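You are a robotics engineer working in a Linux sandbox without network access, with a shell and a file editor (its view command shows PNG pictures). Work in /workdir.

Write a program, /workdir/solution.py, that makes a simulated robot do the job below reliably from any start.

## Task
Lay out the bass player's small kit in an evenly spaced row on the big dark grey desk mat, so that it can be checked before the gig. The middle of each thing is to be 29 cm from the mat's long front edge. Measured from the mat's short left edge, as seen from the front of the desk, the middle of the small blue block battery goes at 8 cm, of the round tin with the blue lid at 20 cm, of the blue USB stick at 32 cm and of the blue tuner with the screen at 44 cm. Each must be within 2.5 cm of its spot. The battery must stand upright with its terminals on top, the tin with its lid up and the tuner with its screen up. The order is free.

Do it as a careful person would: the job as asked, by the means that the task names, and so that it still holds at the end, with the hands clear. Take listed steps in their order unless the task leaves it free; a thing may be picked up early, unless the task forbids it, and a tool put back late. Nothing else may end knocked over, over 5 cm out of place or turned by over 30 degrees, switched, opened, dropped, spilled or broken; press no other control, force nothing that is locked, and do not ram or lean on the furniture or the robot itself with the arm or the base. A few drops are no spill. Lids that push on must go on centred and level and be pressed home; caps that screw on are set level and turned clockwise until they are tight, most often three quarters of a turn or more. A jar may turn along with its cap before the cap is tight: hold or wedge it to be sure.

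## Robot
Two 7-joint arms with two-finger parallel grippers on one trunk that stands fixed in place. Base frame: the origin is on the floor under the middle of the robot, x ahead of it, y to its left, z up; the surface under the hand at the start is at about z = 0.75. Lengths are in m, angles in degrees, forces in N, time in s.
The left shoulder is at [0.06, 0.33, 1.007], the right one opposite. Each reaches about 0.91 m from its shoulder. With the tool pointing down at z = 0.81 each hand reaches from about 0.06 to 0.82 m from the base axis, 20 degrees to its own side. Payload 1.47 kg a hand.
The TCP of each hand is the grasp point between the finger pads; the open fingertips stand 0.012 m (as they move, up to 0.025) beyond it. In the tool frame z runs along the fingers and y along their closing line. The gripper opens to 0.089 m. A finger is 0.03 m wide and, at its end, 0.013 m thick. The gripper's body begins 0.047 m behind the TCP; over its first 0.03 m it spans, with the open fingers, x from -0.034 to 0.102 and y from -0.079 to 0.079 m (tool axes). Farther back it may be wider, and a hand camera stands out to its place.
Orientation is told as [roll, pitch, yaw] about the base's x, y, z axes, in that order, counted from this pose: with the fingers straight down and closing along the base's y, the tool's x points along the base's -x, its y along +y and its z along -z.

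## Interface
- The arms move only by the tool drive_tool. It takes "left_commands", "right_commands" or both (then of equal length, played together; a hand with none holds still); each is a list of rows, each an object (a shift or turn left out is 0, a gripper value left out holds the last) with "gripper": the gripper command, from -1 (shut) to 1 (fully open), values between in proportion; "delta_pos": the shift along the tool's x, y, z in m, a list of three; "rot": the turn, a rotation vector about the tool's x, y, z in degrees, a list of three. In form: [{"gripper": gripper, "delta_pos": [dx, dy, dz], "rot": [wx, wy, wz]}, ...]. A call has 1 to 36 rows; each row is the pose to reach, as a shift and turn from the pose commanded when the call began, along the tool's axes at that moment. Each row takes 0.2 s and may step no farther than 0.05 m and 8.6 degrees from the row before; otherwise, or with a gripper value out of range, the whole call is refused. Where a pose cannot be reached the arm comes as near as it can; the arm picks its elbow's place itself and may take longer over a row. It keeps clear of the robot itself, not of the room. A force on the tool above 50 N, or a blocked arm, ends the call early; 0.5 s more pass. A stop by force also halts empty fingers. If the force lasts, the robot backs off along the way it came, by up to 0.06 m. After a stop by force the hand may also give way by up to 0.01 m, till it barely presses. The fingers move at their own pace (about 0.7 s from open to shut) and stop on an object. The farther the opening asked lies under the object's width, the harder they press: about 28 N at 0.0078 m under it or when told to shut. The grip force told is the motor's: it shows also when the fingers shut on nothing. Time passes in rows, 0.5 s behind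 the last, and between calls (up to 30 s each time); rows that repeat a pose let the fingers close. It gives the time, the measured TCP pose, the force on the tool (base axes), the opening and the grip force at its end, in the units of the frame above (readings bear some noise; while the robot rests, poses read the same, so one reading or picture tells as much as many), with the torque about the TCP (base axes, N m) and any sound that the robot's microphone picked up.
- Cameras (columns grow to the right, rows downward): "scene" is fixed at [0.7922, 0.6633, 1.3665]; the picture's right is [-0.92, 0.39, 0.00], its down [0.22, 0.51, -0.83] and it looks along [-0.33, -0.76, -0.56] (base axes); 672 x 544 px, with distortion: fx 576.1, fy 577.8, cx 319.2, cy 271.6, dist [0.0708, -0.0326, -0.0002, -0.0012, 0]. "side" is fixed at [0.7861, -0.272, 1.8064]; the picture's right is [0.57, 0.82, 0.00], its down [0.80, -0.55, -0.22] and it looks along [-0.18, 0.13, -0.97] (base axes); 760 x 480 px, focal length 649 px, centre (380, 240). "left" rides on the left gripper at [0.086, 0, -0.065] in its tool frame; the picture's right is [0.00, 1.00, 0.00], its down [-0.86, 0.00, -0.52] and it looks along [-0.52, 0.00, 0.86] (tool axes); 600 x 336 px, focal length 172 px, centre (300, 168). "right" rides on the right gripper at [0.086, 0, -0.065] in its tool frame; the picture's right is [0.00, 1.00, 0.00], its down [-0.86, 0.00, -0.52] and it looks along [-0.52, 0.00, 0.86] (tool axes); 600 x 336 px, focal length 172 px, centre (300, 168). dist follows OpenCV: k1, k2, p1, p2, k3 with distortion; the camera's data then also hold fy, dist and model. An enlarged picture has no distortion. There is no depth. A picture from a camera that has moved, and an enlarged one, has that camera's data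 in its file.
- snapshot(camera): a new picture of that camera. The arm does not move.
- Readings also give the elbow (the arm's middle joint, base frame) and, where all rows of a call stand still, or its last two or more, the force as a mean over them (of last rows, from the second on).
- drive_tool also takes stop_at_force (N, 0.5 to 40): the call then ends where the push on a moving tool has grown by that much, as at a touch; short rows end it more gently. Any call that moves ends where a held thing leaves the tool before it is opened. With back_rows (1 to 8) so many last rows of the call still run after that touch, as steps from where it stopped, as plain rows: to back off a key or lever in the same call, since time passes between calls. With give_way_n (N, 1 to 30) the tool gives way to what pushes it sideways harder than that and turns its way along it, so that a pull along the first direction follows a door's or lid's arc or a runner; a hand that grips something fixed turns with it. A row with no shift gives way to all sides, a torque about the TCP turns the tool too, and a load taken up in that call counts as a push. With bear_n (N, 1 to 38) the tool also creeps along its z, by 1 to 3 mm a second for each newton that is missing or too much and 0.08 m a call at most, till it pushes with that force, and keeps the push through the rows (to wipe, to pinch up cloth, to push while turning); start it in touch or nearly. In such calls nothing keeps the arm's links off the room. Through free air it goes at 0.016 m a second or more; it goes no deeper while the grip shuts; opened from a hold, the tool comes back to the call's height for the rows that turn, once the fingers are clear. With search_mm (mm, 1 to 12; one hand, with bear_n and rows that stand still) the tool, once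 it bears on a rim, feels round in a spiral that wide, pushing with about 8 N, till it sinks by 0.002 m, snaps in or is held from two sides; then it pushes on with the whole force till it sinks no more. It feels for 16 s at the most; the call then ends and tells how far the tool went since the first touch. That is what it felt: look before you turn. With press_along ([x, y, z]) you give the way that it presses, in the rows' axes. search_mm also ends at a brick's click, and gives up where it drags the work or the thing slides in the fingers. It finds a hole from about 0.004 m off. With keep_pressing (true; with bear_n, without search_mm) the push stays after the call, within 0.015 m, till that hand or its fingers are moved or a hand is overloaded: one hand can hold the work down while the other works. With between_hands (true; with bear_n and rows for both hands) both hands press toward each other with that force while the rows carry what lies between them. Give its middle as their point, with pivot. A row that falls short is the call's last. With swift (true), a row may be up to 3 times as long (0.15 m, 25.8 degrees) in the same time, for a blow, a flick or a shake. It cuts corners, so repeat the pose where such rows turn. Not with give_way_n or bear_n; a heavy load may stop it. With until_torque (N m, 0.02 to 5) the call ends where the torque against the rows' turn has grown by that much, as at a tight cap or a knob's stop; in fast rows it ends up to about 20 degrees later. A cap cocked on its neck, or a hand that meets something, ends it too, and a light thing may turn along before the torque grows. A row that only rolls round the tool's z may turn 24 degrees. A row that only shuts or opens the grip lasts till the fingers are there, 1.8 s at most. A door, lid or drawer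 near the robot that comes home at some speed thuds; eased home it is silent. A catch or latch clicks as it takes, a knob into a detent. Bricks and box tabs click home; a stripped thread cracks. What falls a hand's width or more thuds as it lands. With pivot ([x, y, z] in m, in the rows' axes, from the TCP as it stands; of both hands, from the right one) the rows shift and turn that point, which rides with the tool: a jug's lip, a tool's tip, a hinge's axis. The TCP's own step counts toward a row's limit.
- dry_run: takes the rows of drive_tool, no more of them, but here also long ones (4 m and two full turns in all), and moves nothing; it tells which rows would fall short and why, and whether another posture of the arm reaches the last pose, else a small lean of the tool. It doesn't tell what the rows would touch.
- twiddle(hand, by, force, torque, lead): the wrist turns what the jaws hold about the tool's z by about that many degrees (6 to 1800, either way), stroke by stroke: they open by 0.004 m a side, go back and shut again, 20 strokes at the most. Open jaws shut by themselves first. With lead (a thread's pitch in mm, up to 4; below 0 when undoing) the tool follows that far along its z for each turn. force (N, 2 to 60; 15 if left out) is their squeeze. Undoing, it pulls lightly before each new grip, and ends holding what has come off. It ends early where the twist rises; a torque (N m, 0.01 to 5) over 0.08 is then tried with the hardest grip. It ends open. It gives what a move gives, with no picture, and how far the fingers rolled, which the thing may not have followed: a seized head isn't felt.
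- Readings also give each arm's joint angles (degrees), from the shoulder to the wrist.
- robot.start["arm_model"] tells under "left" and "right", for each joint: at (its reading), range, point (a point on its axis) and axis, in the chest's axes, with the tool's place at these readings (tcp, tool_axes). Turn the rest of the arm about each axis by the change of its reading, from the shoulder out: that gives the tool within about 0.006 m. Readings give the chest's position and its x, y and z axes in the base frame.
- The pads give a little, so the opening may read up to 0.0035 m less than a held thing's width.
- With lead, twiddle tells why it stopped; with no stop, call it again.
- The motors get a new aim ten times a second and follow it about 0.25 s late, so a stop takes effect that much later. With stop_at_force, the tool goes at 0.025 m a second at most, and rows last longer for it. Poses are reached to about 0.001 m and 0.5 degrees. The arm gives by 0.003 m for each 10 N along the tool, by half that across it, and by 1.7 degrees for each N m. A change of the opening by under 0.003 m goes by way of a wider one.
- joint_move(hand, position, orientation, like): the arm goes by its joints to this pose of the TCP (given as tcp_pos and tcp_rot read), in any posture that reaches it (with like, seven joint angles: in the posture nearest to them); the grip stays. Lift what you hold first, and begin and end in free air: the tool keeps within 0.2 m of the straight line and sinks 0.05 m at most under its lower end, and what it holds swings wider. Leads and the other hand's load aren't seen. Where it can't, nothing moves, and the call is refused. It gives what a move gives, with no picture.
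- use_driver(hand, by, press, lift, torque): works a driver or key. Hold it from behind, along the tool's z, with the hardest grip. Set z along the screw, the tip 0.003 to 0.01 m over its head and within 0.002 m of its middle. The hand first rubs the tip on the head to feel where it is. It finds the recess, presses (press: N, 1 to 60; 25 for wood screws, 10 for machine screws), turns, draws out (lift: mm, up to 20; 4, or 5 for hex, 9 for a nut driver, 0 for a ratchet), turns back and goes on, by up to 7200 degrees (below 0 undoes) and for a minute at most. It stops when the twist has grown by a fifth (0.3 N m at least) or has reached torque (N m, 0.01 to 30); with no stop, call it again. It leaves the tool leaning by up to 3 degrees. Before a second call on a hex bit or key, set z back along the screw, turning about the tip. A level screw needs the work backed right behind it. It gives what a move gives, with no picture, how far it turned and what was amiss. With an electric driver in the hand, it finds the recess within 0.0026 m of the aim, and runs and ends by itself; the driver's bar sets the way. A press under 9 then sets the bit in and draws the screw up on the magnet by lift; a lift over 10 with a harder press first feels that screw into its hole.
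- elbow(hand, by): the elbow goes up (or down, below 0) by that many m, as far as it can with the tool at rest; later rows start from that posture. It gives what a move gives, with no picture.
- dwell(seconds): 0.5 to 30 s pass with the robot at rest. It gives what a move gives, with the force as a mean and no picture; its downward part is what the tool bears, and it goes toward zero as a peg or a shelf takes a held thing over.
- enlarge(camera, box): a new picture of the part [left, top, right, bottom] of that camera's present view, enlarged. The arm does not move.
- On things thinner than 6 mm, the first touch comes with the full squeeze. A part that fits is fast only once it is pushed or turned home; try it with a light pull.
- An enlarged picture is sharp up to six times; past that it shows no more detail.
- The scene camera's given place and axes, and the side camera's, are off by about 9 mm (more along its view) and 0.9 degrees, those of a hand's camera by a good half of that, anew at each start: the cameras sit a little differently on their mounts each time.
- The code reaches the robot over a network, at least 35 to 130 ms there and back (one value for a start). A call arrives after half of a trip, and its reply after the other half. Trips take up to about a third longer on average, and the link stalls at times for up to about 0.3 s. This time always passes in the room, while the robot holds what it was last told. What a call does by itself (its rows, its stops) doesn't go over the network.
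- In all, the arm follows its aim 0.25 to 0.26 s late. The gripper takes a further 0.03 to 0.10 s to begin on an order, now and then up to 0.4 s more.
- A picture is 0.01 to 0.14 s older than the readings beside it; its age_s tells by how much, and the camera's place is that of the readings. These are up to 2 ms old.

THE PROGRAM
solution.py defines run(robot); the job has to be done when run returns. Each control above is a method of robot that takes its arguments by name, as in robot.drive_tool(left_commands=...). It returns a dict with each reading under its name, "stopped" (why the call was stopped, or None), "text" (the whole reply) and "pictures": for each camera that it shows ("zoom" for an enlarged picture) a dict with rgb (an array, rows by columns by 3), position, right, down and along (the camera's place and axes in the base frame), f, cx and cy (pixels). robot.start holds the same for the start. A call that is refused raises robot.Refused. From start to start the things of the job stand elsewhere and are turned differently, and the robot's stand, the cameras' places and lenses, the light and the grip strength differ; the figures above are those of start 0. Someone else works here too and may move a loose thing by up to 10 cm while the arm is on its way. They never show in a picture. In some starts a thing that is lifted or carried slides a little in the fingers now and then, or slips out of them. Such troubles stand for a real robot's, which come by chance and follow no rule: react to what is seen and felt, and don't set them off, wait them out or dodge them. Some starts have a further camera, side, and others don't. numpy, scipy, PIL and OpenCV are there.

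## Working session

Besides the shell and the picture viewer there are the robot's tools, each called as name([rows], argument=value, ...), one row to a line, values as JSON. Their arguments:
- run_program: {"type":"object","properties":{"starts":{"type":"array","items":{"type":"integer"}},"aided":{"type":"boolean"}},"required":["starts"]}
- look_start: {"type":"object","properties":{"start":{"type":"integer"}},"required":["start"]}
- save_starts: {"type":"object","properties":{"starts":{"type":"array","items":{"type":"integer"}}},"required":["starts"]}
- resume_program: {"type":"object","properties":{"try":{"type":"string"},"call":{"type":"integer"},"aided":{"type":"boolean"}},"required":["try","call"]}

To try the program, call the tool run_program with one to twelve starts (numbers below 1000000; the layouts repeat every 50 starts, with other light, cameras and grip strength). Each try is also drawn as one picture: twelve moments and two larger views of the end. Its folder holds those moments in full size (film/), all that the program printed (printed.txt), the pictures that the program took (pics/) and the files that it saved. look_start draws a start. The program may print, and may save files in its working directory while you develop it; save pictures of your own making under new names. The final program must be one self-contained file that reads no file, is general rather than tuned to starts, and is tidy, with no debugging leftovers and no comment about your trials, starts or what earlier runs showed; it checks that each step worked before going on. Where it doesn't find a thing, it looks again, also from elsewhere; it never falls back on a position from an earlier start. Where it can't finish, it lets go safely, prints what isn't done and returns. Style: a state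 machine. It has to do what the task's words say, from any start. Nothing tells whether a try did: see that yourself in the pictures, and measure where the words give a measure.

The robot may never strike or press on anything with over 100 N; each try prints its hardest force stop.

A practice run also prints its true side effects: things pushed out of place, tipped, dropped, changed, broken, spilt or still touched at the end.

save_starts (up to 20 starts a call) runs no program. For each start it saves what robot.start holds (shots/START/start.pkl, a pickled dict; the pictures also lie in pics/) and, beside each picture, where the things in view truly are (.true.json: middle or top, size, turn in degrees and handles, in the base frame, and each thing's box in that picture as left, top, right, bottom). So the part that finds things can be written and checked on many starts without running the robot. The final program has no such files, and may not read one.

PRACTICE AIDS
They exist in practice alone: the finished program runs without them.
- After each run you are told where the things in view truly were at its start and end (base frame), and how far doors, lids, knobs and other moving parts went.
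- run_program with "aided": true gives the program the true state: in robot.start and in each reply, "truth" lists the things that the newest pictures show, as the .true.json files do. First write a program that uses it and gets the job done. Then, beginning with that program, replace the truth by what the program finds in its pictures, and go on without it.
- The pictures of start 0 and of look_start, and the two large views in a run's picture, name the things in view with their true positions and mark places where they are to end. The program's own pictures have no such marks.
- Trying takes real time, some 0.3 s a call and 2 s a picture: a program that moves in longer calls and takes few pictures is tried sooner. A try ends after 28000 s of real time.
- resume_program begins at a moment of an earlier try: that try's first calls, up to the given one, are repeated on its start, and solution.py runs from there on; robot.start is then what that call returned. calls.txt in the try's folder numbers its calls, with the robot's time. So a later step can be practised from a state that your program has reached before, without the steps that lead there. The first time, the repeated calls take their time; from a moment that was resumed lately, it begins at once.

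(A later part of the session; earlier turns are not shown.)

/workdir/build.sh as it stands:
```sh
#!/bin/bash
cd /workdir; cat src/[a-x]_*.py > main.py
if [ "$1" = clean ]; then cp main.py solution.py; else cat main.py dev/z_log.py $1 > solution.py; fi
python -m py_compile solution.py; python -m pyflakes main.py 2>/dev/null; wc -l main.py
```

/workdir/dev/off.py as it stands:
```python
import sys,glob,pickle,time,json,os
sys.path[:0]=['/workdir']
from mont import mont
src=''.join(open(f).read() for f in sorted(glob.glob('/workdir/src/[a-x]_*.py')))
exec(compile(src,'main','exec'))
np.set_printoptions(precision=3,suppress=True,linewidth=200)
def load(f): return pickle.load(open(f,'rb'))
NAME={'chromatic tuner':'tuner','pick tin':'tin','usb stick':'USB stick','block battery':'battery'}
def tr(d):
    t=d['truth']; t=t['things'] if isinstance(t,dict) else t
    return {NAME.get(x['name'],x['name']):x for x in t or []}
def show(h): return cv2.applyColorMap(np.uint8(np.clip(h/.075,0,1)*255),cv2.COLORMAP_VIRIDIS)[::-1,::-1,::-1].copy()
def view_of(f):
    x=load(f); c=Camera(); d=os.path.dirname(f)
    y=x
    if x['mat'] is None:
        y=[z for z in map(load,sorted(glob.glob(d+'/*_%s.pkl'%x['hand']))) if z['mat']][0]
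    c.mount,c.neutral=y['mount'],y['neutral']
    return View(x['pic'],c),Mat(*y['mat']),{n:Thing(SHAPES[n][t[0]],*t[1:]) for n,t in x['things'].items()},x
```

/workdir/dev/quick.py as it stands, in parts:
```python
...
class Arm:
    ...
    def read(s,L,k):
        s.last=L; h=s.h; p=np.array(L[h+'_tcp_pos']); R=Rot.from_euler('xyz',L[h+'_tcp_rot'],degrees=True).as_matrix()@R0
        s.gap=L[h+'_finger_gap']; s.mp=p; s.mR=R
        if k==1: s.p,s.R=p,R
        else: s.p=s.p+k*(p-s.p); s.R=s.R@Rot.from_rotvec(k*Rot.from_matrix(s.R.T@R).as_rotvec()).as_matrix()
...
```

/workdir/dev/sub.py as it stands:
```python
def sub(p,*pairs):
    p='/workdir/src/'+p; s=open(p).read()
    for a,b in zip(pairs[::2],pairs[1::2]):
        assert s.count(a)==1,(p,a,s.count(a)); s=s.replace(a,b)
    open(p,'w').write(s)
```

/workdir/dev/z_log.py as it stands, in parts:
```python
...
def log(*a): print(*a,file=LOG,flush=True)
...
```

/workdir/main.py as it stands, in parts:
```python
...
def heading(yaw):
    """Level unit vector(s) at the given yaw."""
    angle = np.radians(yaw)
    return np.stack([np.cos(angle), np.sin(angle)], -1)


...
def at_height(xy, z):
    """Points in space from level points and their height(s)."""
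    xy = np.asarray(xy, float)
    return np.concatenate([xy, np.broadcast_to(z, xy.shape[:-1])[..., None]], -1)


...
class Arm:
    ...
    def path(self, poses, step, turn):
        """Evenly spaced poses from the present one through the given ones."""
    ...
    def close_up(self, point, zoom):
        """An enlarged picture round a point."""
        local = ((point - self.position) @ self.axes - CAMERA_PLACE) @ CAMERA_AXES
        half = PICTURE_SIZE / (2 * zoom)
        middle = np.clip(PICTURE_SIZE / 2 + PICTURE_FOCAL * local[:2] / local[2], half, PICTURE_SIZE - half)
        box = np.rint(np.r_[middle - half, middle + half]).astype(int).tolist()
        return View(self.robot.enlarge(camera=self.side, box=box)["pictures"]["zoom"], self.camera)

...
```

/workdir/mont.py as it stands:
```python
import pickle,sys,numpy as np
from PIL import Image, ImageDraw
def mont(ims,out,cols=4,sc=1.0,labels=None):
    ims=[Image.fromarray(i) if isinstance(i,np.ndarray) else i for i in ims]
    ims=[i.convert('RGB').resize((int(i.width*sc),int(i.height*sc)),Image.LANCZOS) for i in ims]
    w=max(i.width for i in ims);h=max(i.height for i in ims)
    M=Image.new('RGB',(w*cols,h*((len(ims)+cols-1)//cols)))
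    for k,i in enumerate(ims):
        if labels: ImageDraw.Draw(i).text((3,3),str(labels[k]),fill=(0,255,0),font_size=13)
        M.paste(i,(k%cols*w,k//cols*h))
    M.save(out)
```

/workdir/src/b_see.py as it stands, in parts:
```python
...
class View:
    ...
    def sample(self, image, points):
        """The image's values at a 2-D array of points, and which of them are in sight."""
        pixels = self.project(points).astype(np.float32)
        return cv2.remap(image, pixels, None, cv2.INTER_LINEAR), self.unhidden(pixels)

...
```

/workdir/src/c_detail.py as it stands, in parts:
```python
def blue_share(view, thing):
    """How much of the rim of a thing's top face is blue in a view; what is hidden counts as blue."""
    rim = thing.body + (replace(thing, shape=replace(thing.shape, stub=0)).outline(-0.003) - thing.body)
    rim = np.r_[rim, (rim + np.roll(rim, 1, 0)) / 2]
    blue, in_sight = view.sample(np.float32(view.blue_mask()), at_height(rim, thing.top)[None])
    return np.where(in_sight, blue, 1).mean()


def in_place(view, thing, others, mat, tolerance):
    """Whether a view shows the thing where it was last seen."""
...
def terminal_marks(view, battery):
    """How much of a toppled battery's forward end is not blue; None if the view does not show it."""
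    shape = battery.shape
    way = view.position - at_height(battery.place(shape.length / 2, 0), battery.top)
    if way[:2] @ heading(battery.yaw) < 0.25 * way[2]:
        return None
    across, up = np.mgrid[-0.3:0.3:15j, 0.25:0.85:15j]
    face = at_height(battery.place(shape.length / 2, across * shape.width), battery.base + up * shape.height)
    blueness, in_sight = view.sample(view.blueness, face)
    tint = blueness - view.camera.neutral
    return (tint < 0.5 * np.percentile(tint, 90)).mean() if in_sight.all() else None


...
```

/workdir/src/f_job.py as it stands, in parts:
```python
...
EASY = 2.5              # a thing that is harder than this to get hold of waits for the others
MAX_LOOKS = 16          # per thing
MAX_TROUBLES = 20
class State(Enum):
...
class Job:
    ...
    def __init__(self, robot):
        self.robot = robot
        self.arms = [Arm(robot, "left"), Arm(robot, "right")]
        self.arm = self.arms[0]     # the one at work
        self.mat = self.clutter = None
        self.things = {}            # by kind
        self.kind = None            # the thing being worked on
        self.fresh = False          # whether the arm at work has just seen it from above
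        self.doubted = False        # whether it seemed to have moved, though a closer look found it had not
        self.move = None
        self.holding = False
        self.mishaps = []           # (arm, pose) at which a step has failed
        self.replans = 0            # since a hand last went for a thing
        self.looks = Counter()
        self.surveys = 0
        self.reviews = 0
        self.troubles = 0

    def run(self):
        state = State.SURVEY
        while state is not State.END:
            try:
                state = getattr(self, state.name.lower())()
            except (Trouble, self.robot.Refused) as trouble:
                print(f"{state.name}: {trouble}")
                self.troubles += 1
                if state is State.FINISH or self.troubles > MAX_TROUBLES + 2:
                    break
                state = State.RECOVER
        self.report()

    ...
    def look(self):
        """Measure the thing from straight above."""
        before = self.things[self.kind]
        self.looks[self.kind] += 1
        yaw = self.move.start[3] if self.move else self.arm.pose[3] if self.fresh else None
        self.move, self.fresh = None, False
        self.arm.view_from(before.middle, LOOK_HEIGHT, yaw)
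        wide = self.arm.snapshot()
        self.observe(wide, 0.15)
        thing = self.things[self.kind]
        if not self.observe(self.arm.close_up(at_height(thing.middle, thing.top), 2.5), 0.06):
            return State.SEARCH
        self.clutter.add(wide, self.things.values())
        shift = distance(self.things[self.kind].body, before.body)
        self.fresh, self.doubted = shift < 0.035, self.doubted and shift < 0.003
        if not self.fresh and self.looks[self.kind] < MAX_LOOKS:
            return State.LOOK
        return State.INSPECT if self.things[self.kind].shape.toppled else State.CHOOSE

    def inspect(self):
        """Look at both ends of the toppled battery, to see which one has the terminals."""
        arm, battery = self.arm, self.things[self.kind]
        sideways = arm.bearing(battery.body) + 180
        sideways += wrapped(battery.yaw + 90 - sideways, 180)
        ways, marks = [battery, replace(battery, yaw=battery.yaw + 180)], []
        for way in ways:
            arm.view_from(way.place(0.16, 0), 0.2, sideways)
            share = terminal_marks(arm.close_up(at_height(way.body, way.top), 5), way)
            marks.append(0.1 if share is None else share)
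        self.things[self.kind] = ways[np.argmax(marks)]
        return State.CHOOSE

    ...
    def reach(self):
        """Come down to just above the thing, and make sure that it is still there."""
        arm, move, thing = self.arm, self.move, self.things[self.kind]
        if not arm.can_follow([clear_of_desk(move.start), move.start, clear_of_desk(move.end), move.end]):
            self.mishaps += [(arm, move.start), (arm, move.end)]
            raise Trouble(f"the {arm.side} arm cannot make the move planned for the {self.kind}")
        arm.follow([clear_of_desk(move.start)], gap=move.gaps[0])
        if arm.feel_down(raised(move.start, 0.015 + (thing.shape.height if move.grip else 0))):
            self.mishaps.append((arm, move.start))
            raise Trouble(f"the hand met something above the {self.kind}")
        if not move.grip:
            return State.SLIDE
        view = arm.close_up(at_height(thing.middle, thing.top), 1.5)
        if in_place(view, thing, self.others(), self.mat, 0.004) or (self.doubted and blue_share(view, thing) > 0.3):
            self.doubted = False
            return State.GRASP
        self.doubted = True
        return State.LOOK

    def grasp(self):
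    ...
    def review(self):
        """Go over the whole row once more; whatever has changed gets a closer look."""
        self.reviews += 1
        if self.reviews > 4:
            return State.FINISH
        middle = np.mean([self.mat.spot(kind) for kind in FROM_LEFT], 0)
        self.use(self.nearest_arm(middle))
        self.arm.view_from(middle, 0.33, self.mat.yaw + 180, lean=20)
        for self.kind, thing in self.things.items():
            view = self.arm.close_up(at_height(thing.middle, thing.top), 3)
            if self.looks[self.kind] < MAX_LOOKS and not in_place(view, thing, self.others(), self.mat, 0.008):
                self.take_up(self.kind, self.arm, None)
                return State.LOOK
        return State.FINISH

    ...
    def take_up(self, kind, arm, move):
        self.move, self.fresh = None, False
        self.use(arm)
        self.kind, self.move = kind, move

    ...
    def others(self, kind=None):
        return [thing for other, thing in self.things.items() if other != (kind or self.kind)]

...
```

View /workdir/v/a.png

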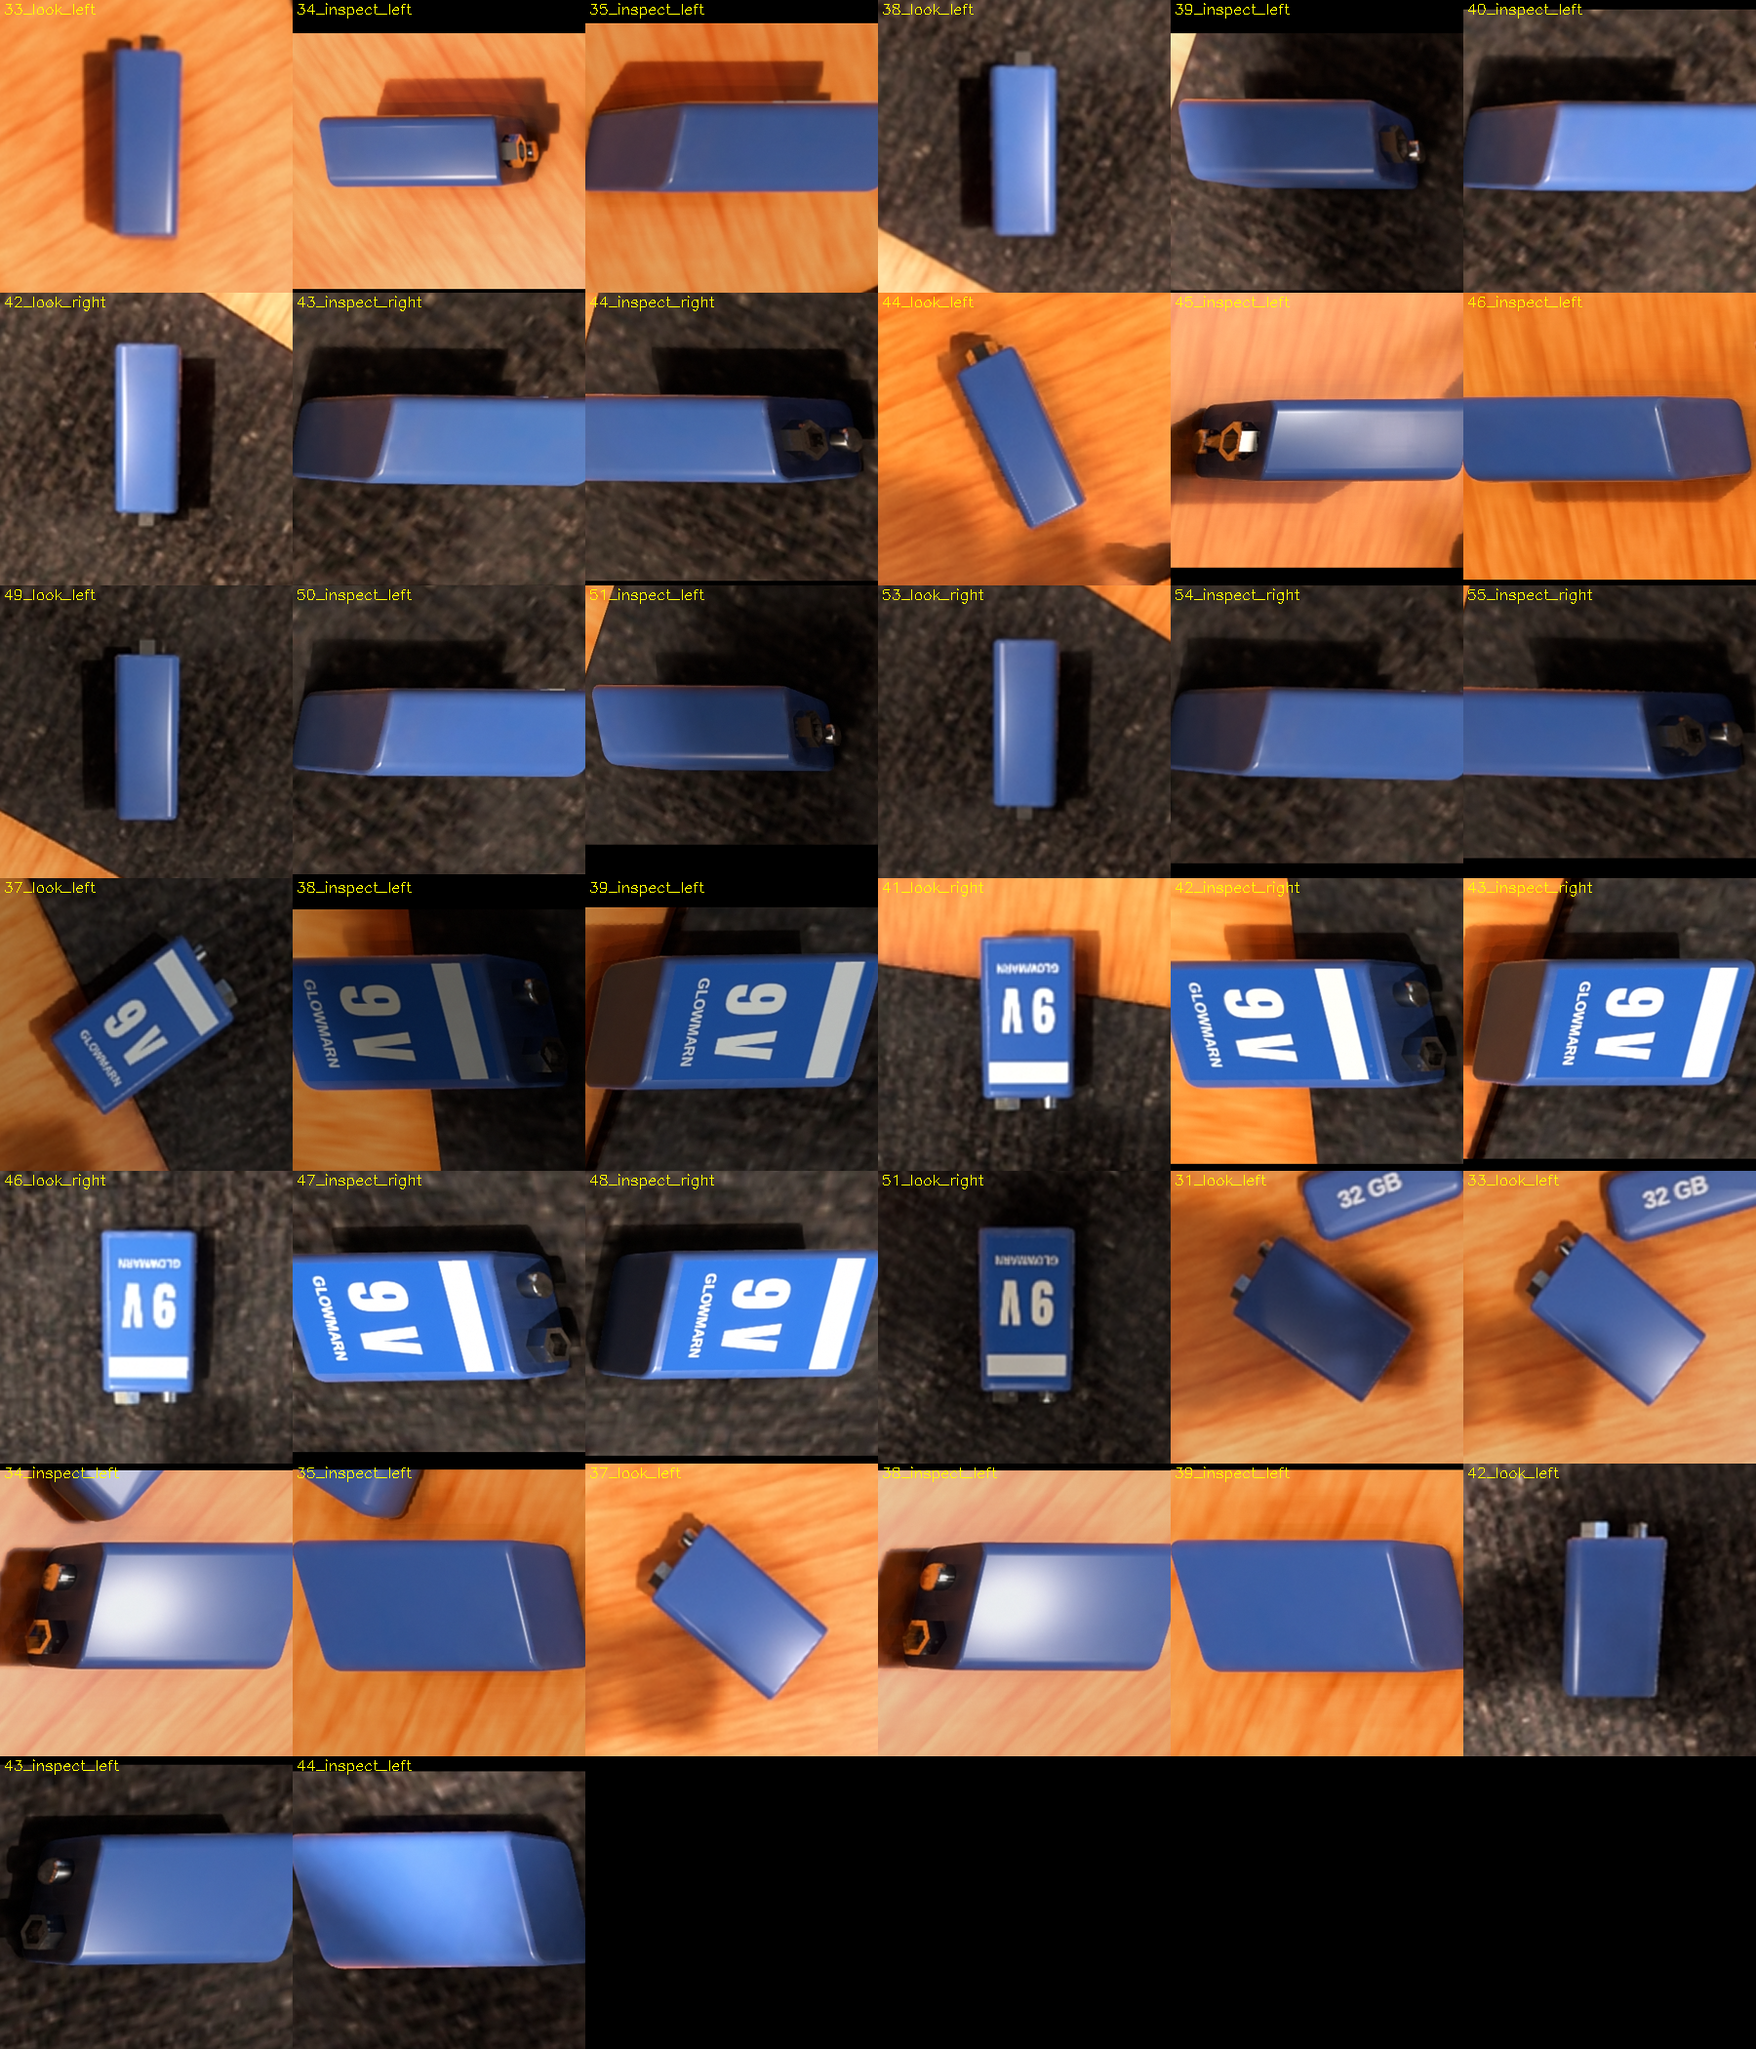

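```bash
cd /workdir && cat > /tmp/e.py <<'EOF'
exec(open('/workdir/dev/sub.py').read())
sub('c_detail.py',
'''    """How much of a toppled battery's forward end is not blue; None if the view does not show it."""''',
'''    """How patchy a toppled battery's forward end looks; None if the view does not show it."""''',
'''    across, up = np.mgrid[-0.3:0.3:15j, 0.25:0.85:15j]
''','''    across, up = np.mgrid[-0.3:0.3:25j, 0.22:0.75:25j]
''',
'''    blueness, in_sight = view.sample(view.blueness, face)
    tint = blueness - view.camera.neutral
    return (tint < 0.5 * np.percentile(tint, 90)).mean() if in_sight.all() else None
''','''    colours, in_sight = view.sample(np.log(np.dstack([view.red, view.green, view.blue]) + 20), face)
    # The plain end may mirror the desk, but its colour changes smoothly.
    trends = np.stack([np.ones_like(up), up, up ** 2, across, across * up], -1).reshape(-1, 5)
    unexplained = np.linalg.lstsq(trends, colours.reshape(-1, 3), rcond=None)[1]
    return np.sqrt(unexplained.mean() / len(trends)) if in_sight.all() else None
''')
EOF
python /tmp/e.py; cat > /tmp/t11.py <<'EOF'
exec(open('/workdir/dev/off.py').read())
for d in sys.argv[1:]:
    out=[]
    for f in sorted(glob.glob(d+'/*inspect*.pkl'),key=lambda f:int(os.path.basename(f).split('_')[0])):
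        v,mat,th,x=view_of(f); b=th['battery']; c=np.array(tr(x)['battery']['centre'][:2])
        for w in (b,replace(b,yaw=b.yaw+180)):
            m=terminal_marks(v,w)
            if m is not None: out.append('%s%.3f'%('T' if (c-w.body)@heading(w.yaw)>0 else 'b',m))
    print(d,*out)
EOF
python /tmp/t11.py runs/014*; grep -B9 -A6 "has slipped" runs/014_start14/log.txt | cut -c1-170;  grep -B5 -A3 "has slipped" runs/011_start{22,13}/log.txt | cut -c25-190
```

```text
runs/014_start11 T0.271 b0.012 T0.227 b0.015 b0.017 T0.323
runs/014_start12 T0.437 b0.009 b0.014 T0.212 b0.016 T0.300
runs/014_start14 T0.218 b0.009 T0.237 b0.009 T0.245 b0.025 T0.242 b0.016 T0.241
runs/014_start9 T0.401 b0.012 T0.400 b0.009 T0.376 b0.012 T0.380 b0.012 T0.384 b0.013 T0.373 b0.013
REACH tuner right
    drive r 122.0 3 [0.61, -0.0406, 0.86] [   0    0 -150] F [0.4, -0.9, 0.1] gap 0.0858 0.1 [ 12  37  21  86 -14  60   7]   
    drive r 124.8 7 [0.6089, -0.0424, 0.8104] [   0    0 -150] F [-0.1, -0.9, 0.0] gap 0.0858 0.0 [ 12  40  20  88 -15  54   7]   
   pic 19
GRASP tuner right
    drive r 127.0 5 [0.6083, -0.0421, 0.7779] [   0    0 -150] F [0.1, 0.4, -0.1] gap 0.0858 0.1 [ 12  44  20  89 -18  51   9]   
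    drive r 128.4 4 [0.6083, -0.0421, 0.7781] [   0    0 -150] F [-0.1, -0.3, 0.2] gap 0.0639 28.7 [ 12  44  20  89 -18  51   9]   
CARRY tuner right
    drive r 130.0 4 [0.6084, -0.0415, 0.8077] [   0    0 -150] F [-0.7, 0.2, 0.2] gap 0.052 0.0 [ 11  41  21  88 -17  54   8]   
  TROUBLE the tuner has slipped
RECOVER tuner right
    drive r 131.4 4 [0.6085, -0.0414, 0.8079] [   0    0 -150] F [0.3, 0.0, 0.8] gap 0.0859 0.1 [ 11  41  21  88 -17  54   8]   
    drive r 132.7 4 [0.6094, -0.0427, 0.8604] [   0    0 -150] F [-0.2, -1.0, 0.0] gap 0.0859 0.0 [ 10  37  22  86 -15  60   7]   
    drive r 134.4 5 [0.6095, -0.0421, 1.0007] [   0    0 -150] F [-1.0, 0.7, 1.0] gap 0.0859 0.1 [ 12  32  23  70 -12  80   5]   
    joint r 136.0 0 [0.5181, -0.6214, 1.0501] [  0   0 148] F [-0.2, 0.6, 0.1] gap 0.0859 0.0 [-30  13  -3  88   1  80  -1]   
LOOK tuner right
--
REACH tuner right
    drive r 142.6 4 [0.6085, -0.0431, 0.8571] [   0    0 -149] F [0.0, -0.1, 0.1] gap 0.0861 0.1 [  9  38  24  86 -17  61   7]   
    drive r 145.4 6 [0.6095, -0.0435, 0.8084] [   0    0 -150] F [-0.4, 0.0, -0.9] gap 0.0861 0.1 [ 10  42  23  88 -18  55   8]   
   pic 22
GRASP tuner right
    drive r 147.6 5 [0.6097, -0.0428, 0.7772] [   0    0 -150] F [0.3, -0.4, -0.1] gap 0.0861 0.1 [ 11  44  22  88 -20  52   9]   
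    drive r 148.9 4 [0.6098, -0.0428, 0.7775] [   0    0 -150] F [-0.2, 0.3, 0.8] gap 0.0642 28.1 [ 11  44  22  88 -20  52   9]   
CARRY tuner right
    drive r 150.6 4 [0.6097, -0.0436, 0.8079] [   0    0 -150] F [-0.6, -0.1, 0.0] gap 0.052 0.1 [ 10  42  22  88 -18  55   8]   
  TROUBLE the tuner has slipped
RECOVER tuner right
    drive r 152.3 4 [0.6095, -0.0434, 0.807] [   0    0 -150] F [-0.5, -0.3, -0.5] gap 0.086 0.1 [ 10  41  23  88 -18  54   8]   
    drive r 153.7 4 [0.6101, -0.0435, 0.859] [   0    0 -150] F [-0.4, -0.2, -0.2] gap 0.086 0.1 [ 10  37  24  86 -16  60   7]   
    drive r 155.3 5 [0.6094, -0.0432, 1.0006] [   0    0 -150] F [0.2, -1.2, 0.4] gap 0.086 0.1 [ 11  32  25  70 -13  81   4]   
    joint r 157.0 0 [0.5186, -0.6214, 1.0507] [  0   0 148] F [0.2, 0.4, 0.4] gap 0.086 0.0 [-31  13  -2  87   1  80  -1]   
LOOK tuner right
-GRASP tuner right
-    drive r 95.8 5 [0.5413, 0.2997, 0.7786] [  0  30 -90] F [-0.2, -0.3, 0.6] gap 0.0859 0.1 [ 31  74  39  50 -20  41 -40]   
-    drive r 97.6 4 [0.5413, 0.2997, 0.779] [  0  30 -90] F [-1.2, 1.2, -0.1] gap 0.0637 28.0 [ 31  74  39  50 -20  41 -40]   
-CARRY tuner right
-    drive r 99.4 4 [0.5419, 0.2995, 0.808] [  0  30 -90] F [-0.2, -0.5, 0.3] gap 0.052 0.0 [ 30  71  39  52 -20  43 -39]   
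:  TROUBLE the tuner has slipped
-RECOVER tuner right
-    drive r 101.2 4 [0.5417, 0.2998, 0.8082] [  0  30 -90] F [0.0, -0.6, -0.2] gap 0.0859 0.1 [ 31  71  39  51 -20  43 -39]   
-    drive r 102.7 4 [0.5418, 0.2993, 0.8645] [  0  30 -90] F [-0.8, -0.3, 0.4] gap 0.0859 0.1 [ 30  66  40  51 -19  48 -38]   

-GRASP USB stick right
-    drive r 192.3 4 [0.6323, -0.0171, 0.7825] [   0    0 -106] F [0.1, 0.6, -0.3] gap 0.0394 0.1 [ 18  49  16  77 -15  56 -38]   
-    drive r 194.1 4 [0.6324, -0.0171, 0.7825] [   0    0 -106] F [-0.3, 0.2, -0.2] gap 0.018 21.9 [ 18  49  16  77 -15  56 -38]   
-CARRY USB stick right
-    drive r 195.9 4 [0.6324, -0.0167, 0.8118] [   0    0 -106] F [0.7, 0.0, -0.3] gap 0.0057 0.1 [ 17  47  16  77 -14  59 -38]   
:  TROUBLE the USB stick has slipped
-RECOVER USB stick right
-    drive r 197.6 4 [0.6324, -0.0167, 0.8119] [   0    0 -106] F [-0.6, -0.6, -0.7] gap 0.0395 0.0 [ 17  47  16  77 -14  59 -38]   
-    drive r 199.0 4 [0.6334, -0.0174, 0.8583] [   0    0 -106] F [0.0, 0.6, -0.7] gap 0.0395 0.1 [ 17  43  17  74 -13  64 -39]   
```

```bash
cd /workdir && cat > /tmp/e.py <<'EOF'
exec(open('/workdir/dev/sub.py').read())
sub('f_job.py',
'''            share = terminal_marks(arm.close_up(at_height(way.body, way.top), 5), way)
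            marks.append(0.1 if share is None else share)
''','''            marks.append(terminal_marks(arm.close_up(at_height(way.body, way.top), 5), way))
''',
'MAX_LOOKS = 16 ','MAX_LOOKS = 20 ',
'''        self.doubted = False        # whether it seemed to have moved, though a closer look found it had not
''','''        self.doubted = None         # the thing that seemed from close by to have moved, though it had not
''',
'''        self.fresh, self.doubted = shift < 0.035, self.doubted and shift < 0.003
''','''        self.fresh = shift < 0.035
        if shift > 0.003:
            self.doubted = None
''',
'''        if in_place(view, thing, self.others(), self.mat, 0.004) or (self.doubted and blue_share(view, thing) > 0.3):
            self.doubted = False
            return State.GRASP
        self.doubted = True
        return State.LOOK
''','''        if (in_place(view, thing, self.others(), self.mat, 0.004)
                or (self.doubted == self.kind and blue_share(view, thing) > 0.3)):
            self.doubted = None
            return State.GRASP
        self.doubted = self.kind
        return State.LOOK
''',
'''        for self.kind, thing in self.things.items():
            view = self.arm.close_up(at_height(thing.middle, thing.top), 3)
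            if self.looks[self.kind] < MAX_LOOKS and not in_place(view, thing, self.others(), self.mat, 0.008):
                self.take_up(self.kind, self.arm, None)
''','''        for kind, thing in self.things.items():
            view = self.arm.close_up(at_height(thing.middle, thing.top), 3)
            if self.looks[kind] < MAX_LOOKS and not in_place(view, thing, self.others(kind), self.mat, 0.008):
                self.take_up(kind, self.arm, None)
''',
'''            except (Trouble, self.robot.Refused) as trouble:''','''            except (Trouble, self.robot.Refused, ValueError, cv2.error) as trouble:''')
sub('c_detail.py',
'''    """How patchy a toppled battery's forward end looks; None if the view does not show it."""
    shape = battery.shape
''','''    """How patchy a toppled battery's forward end looks; a middling value if it is out of sight."""
    shape, middling = battery.shape, 0.07
''','''        return None
    across''','''        return middling
    across''','''if in_sight.all() else None''','''if in_sight.all() else middling''')
EOF
python /tmp/e.py; ./build.sh; awk 'length>120{print FILENAME": "FNR": "length}' main.py
```

```text
1378 main.py
```

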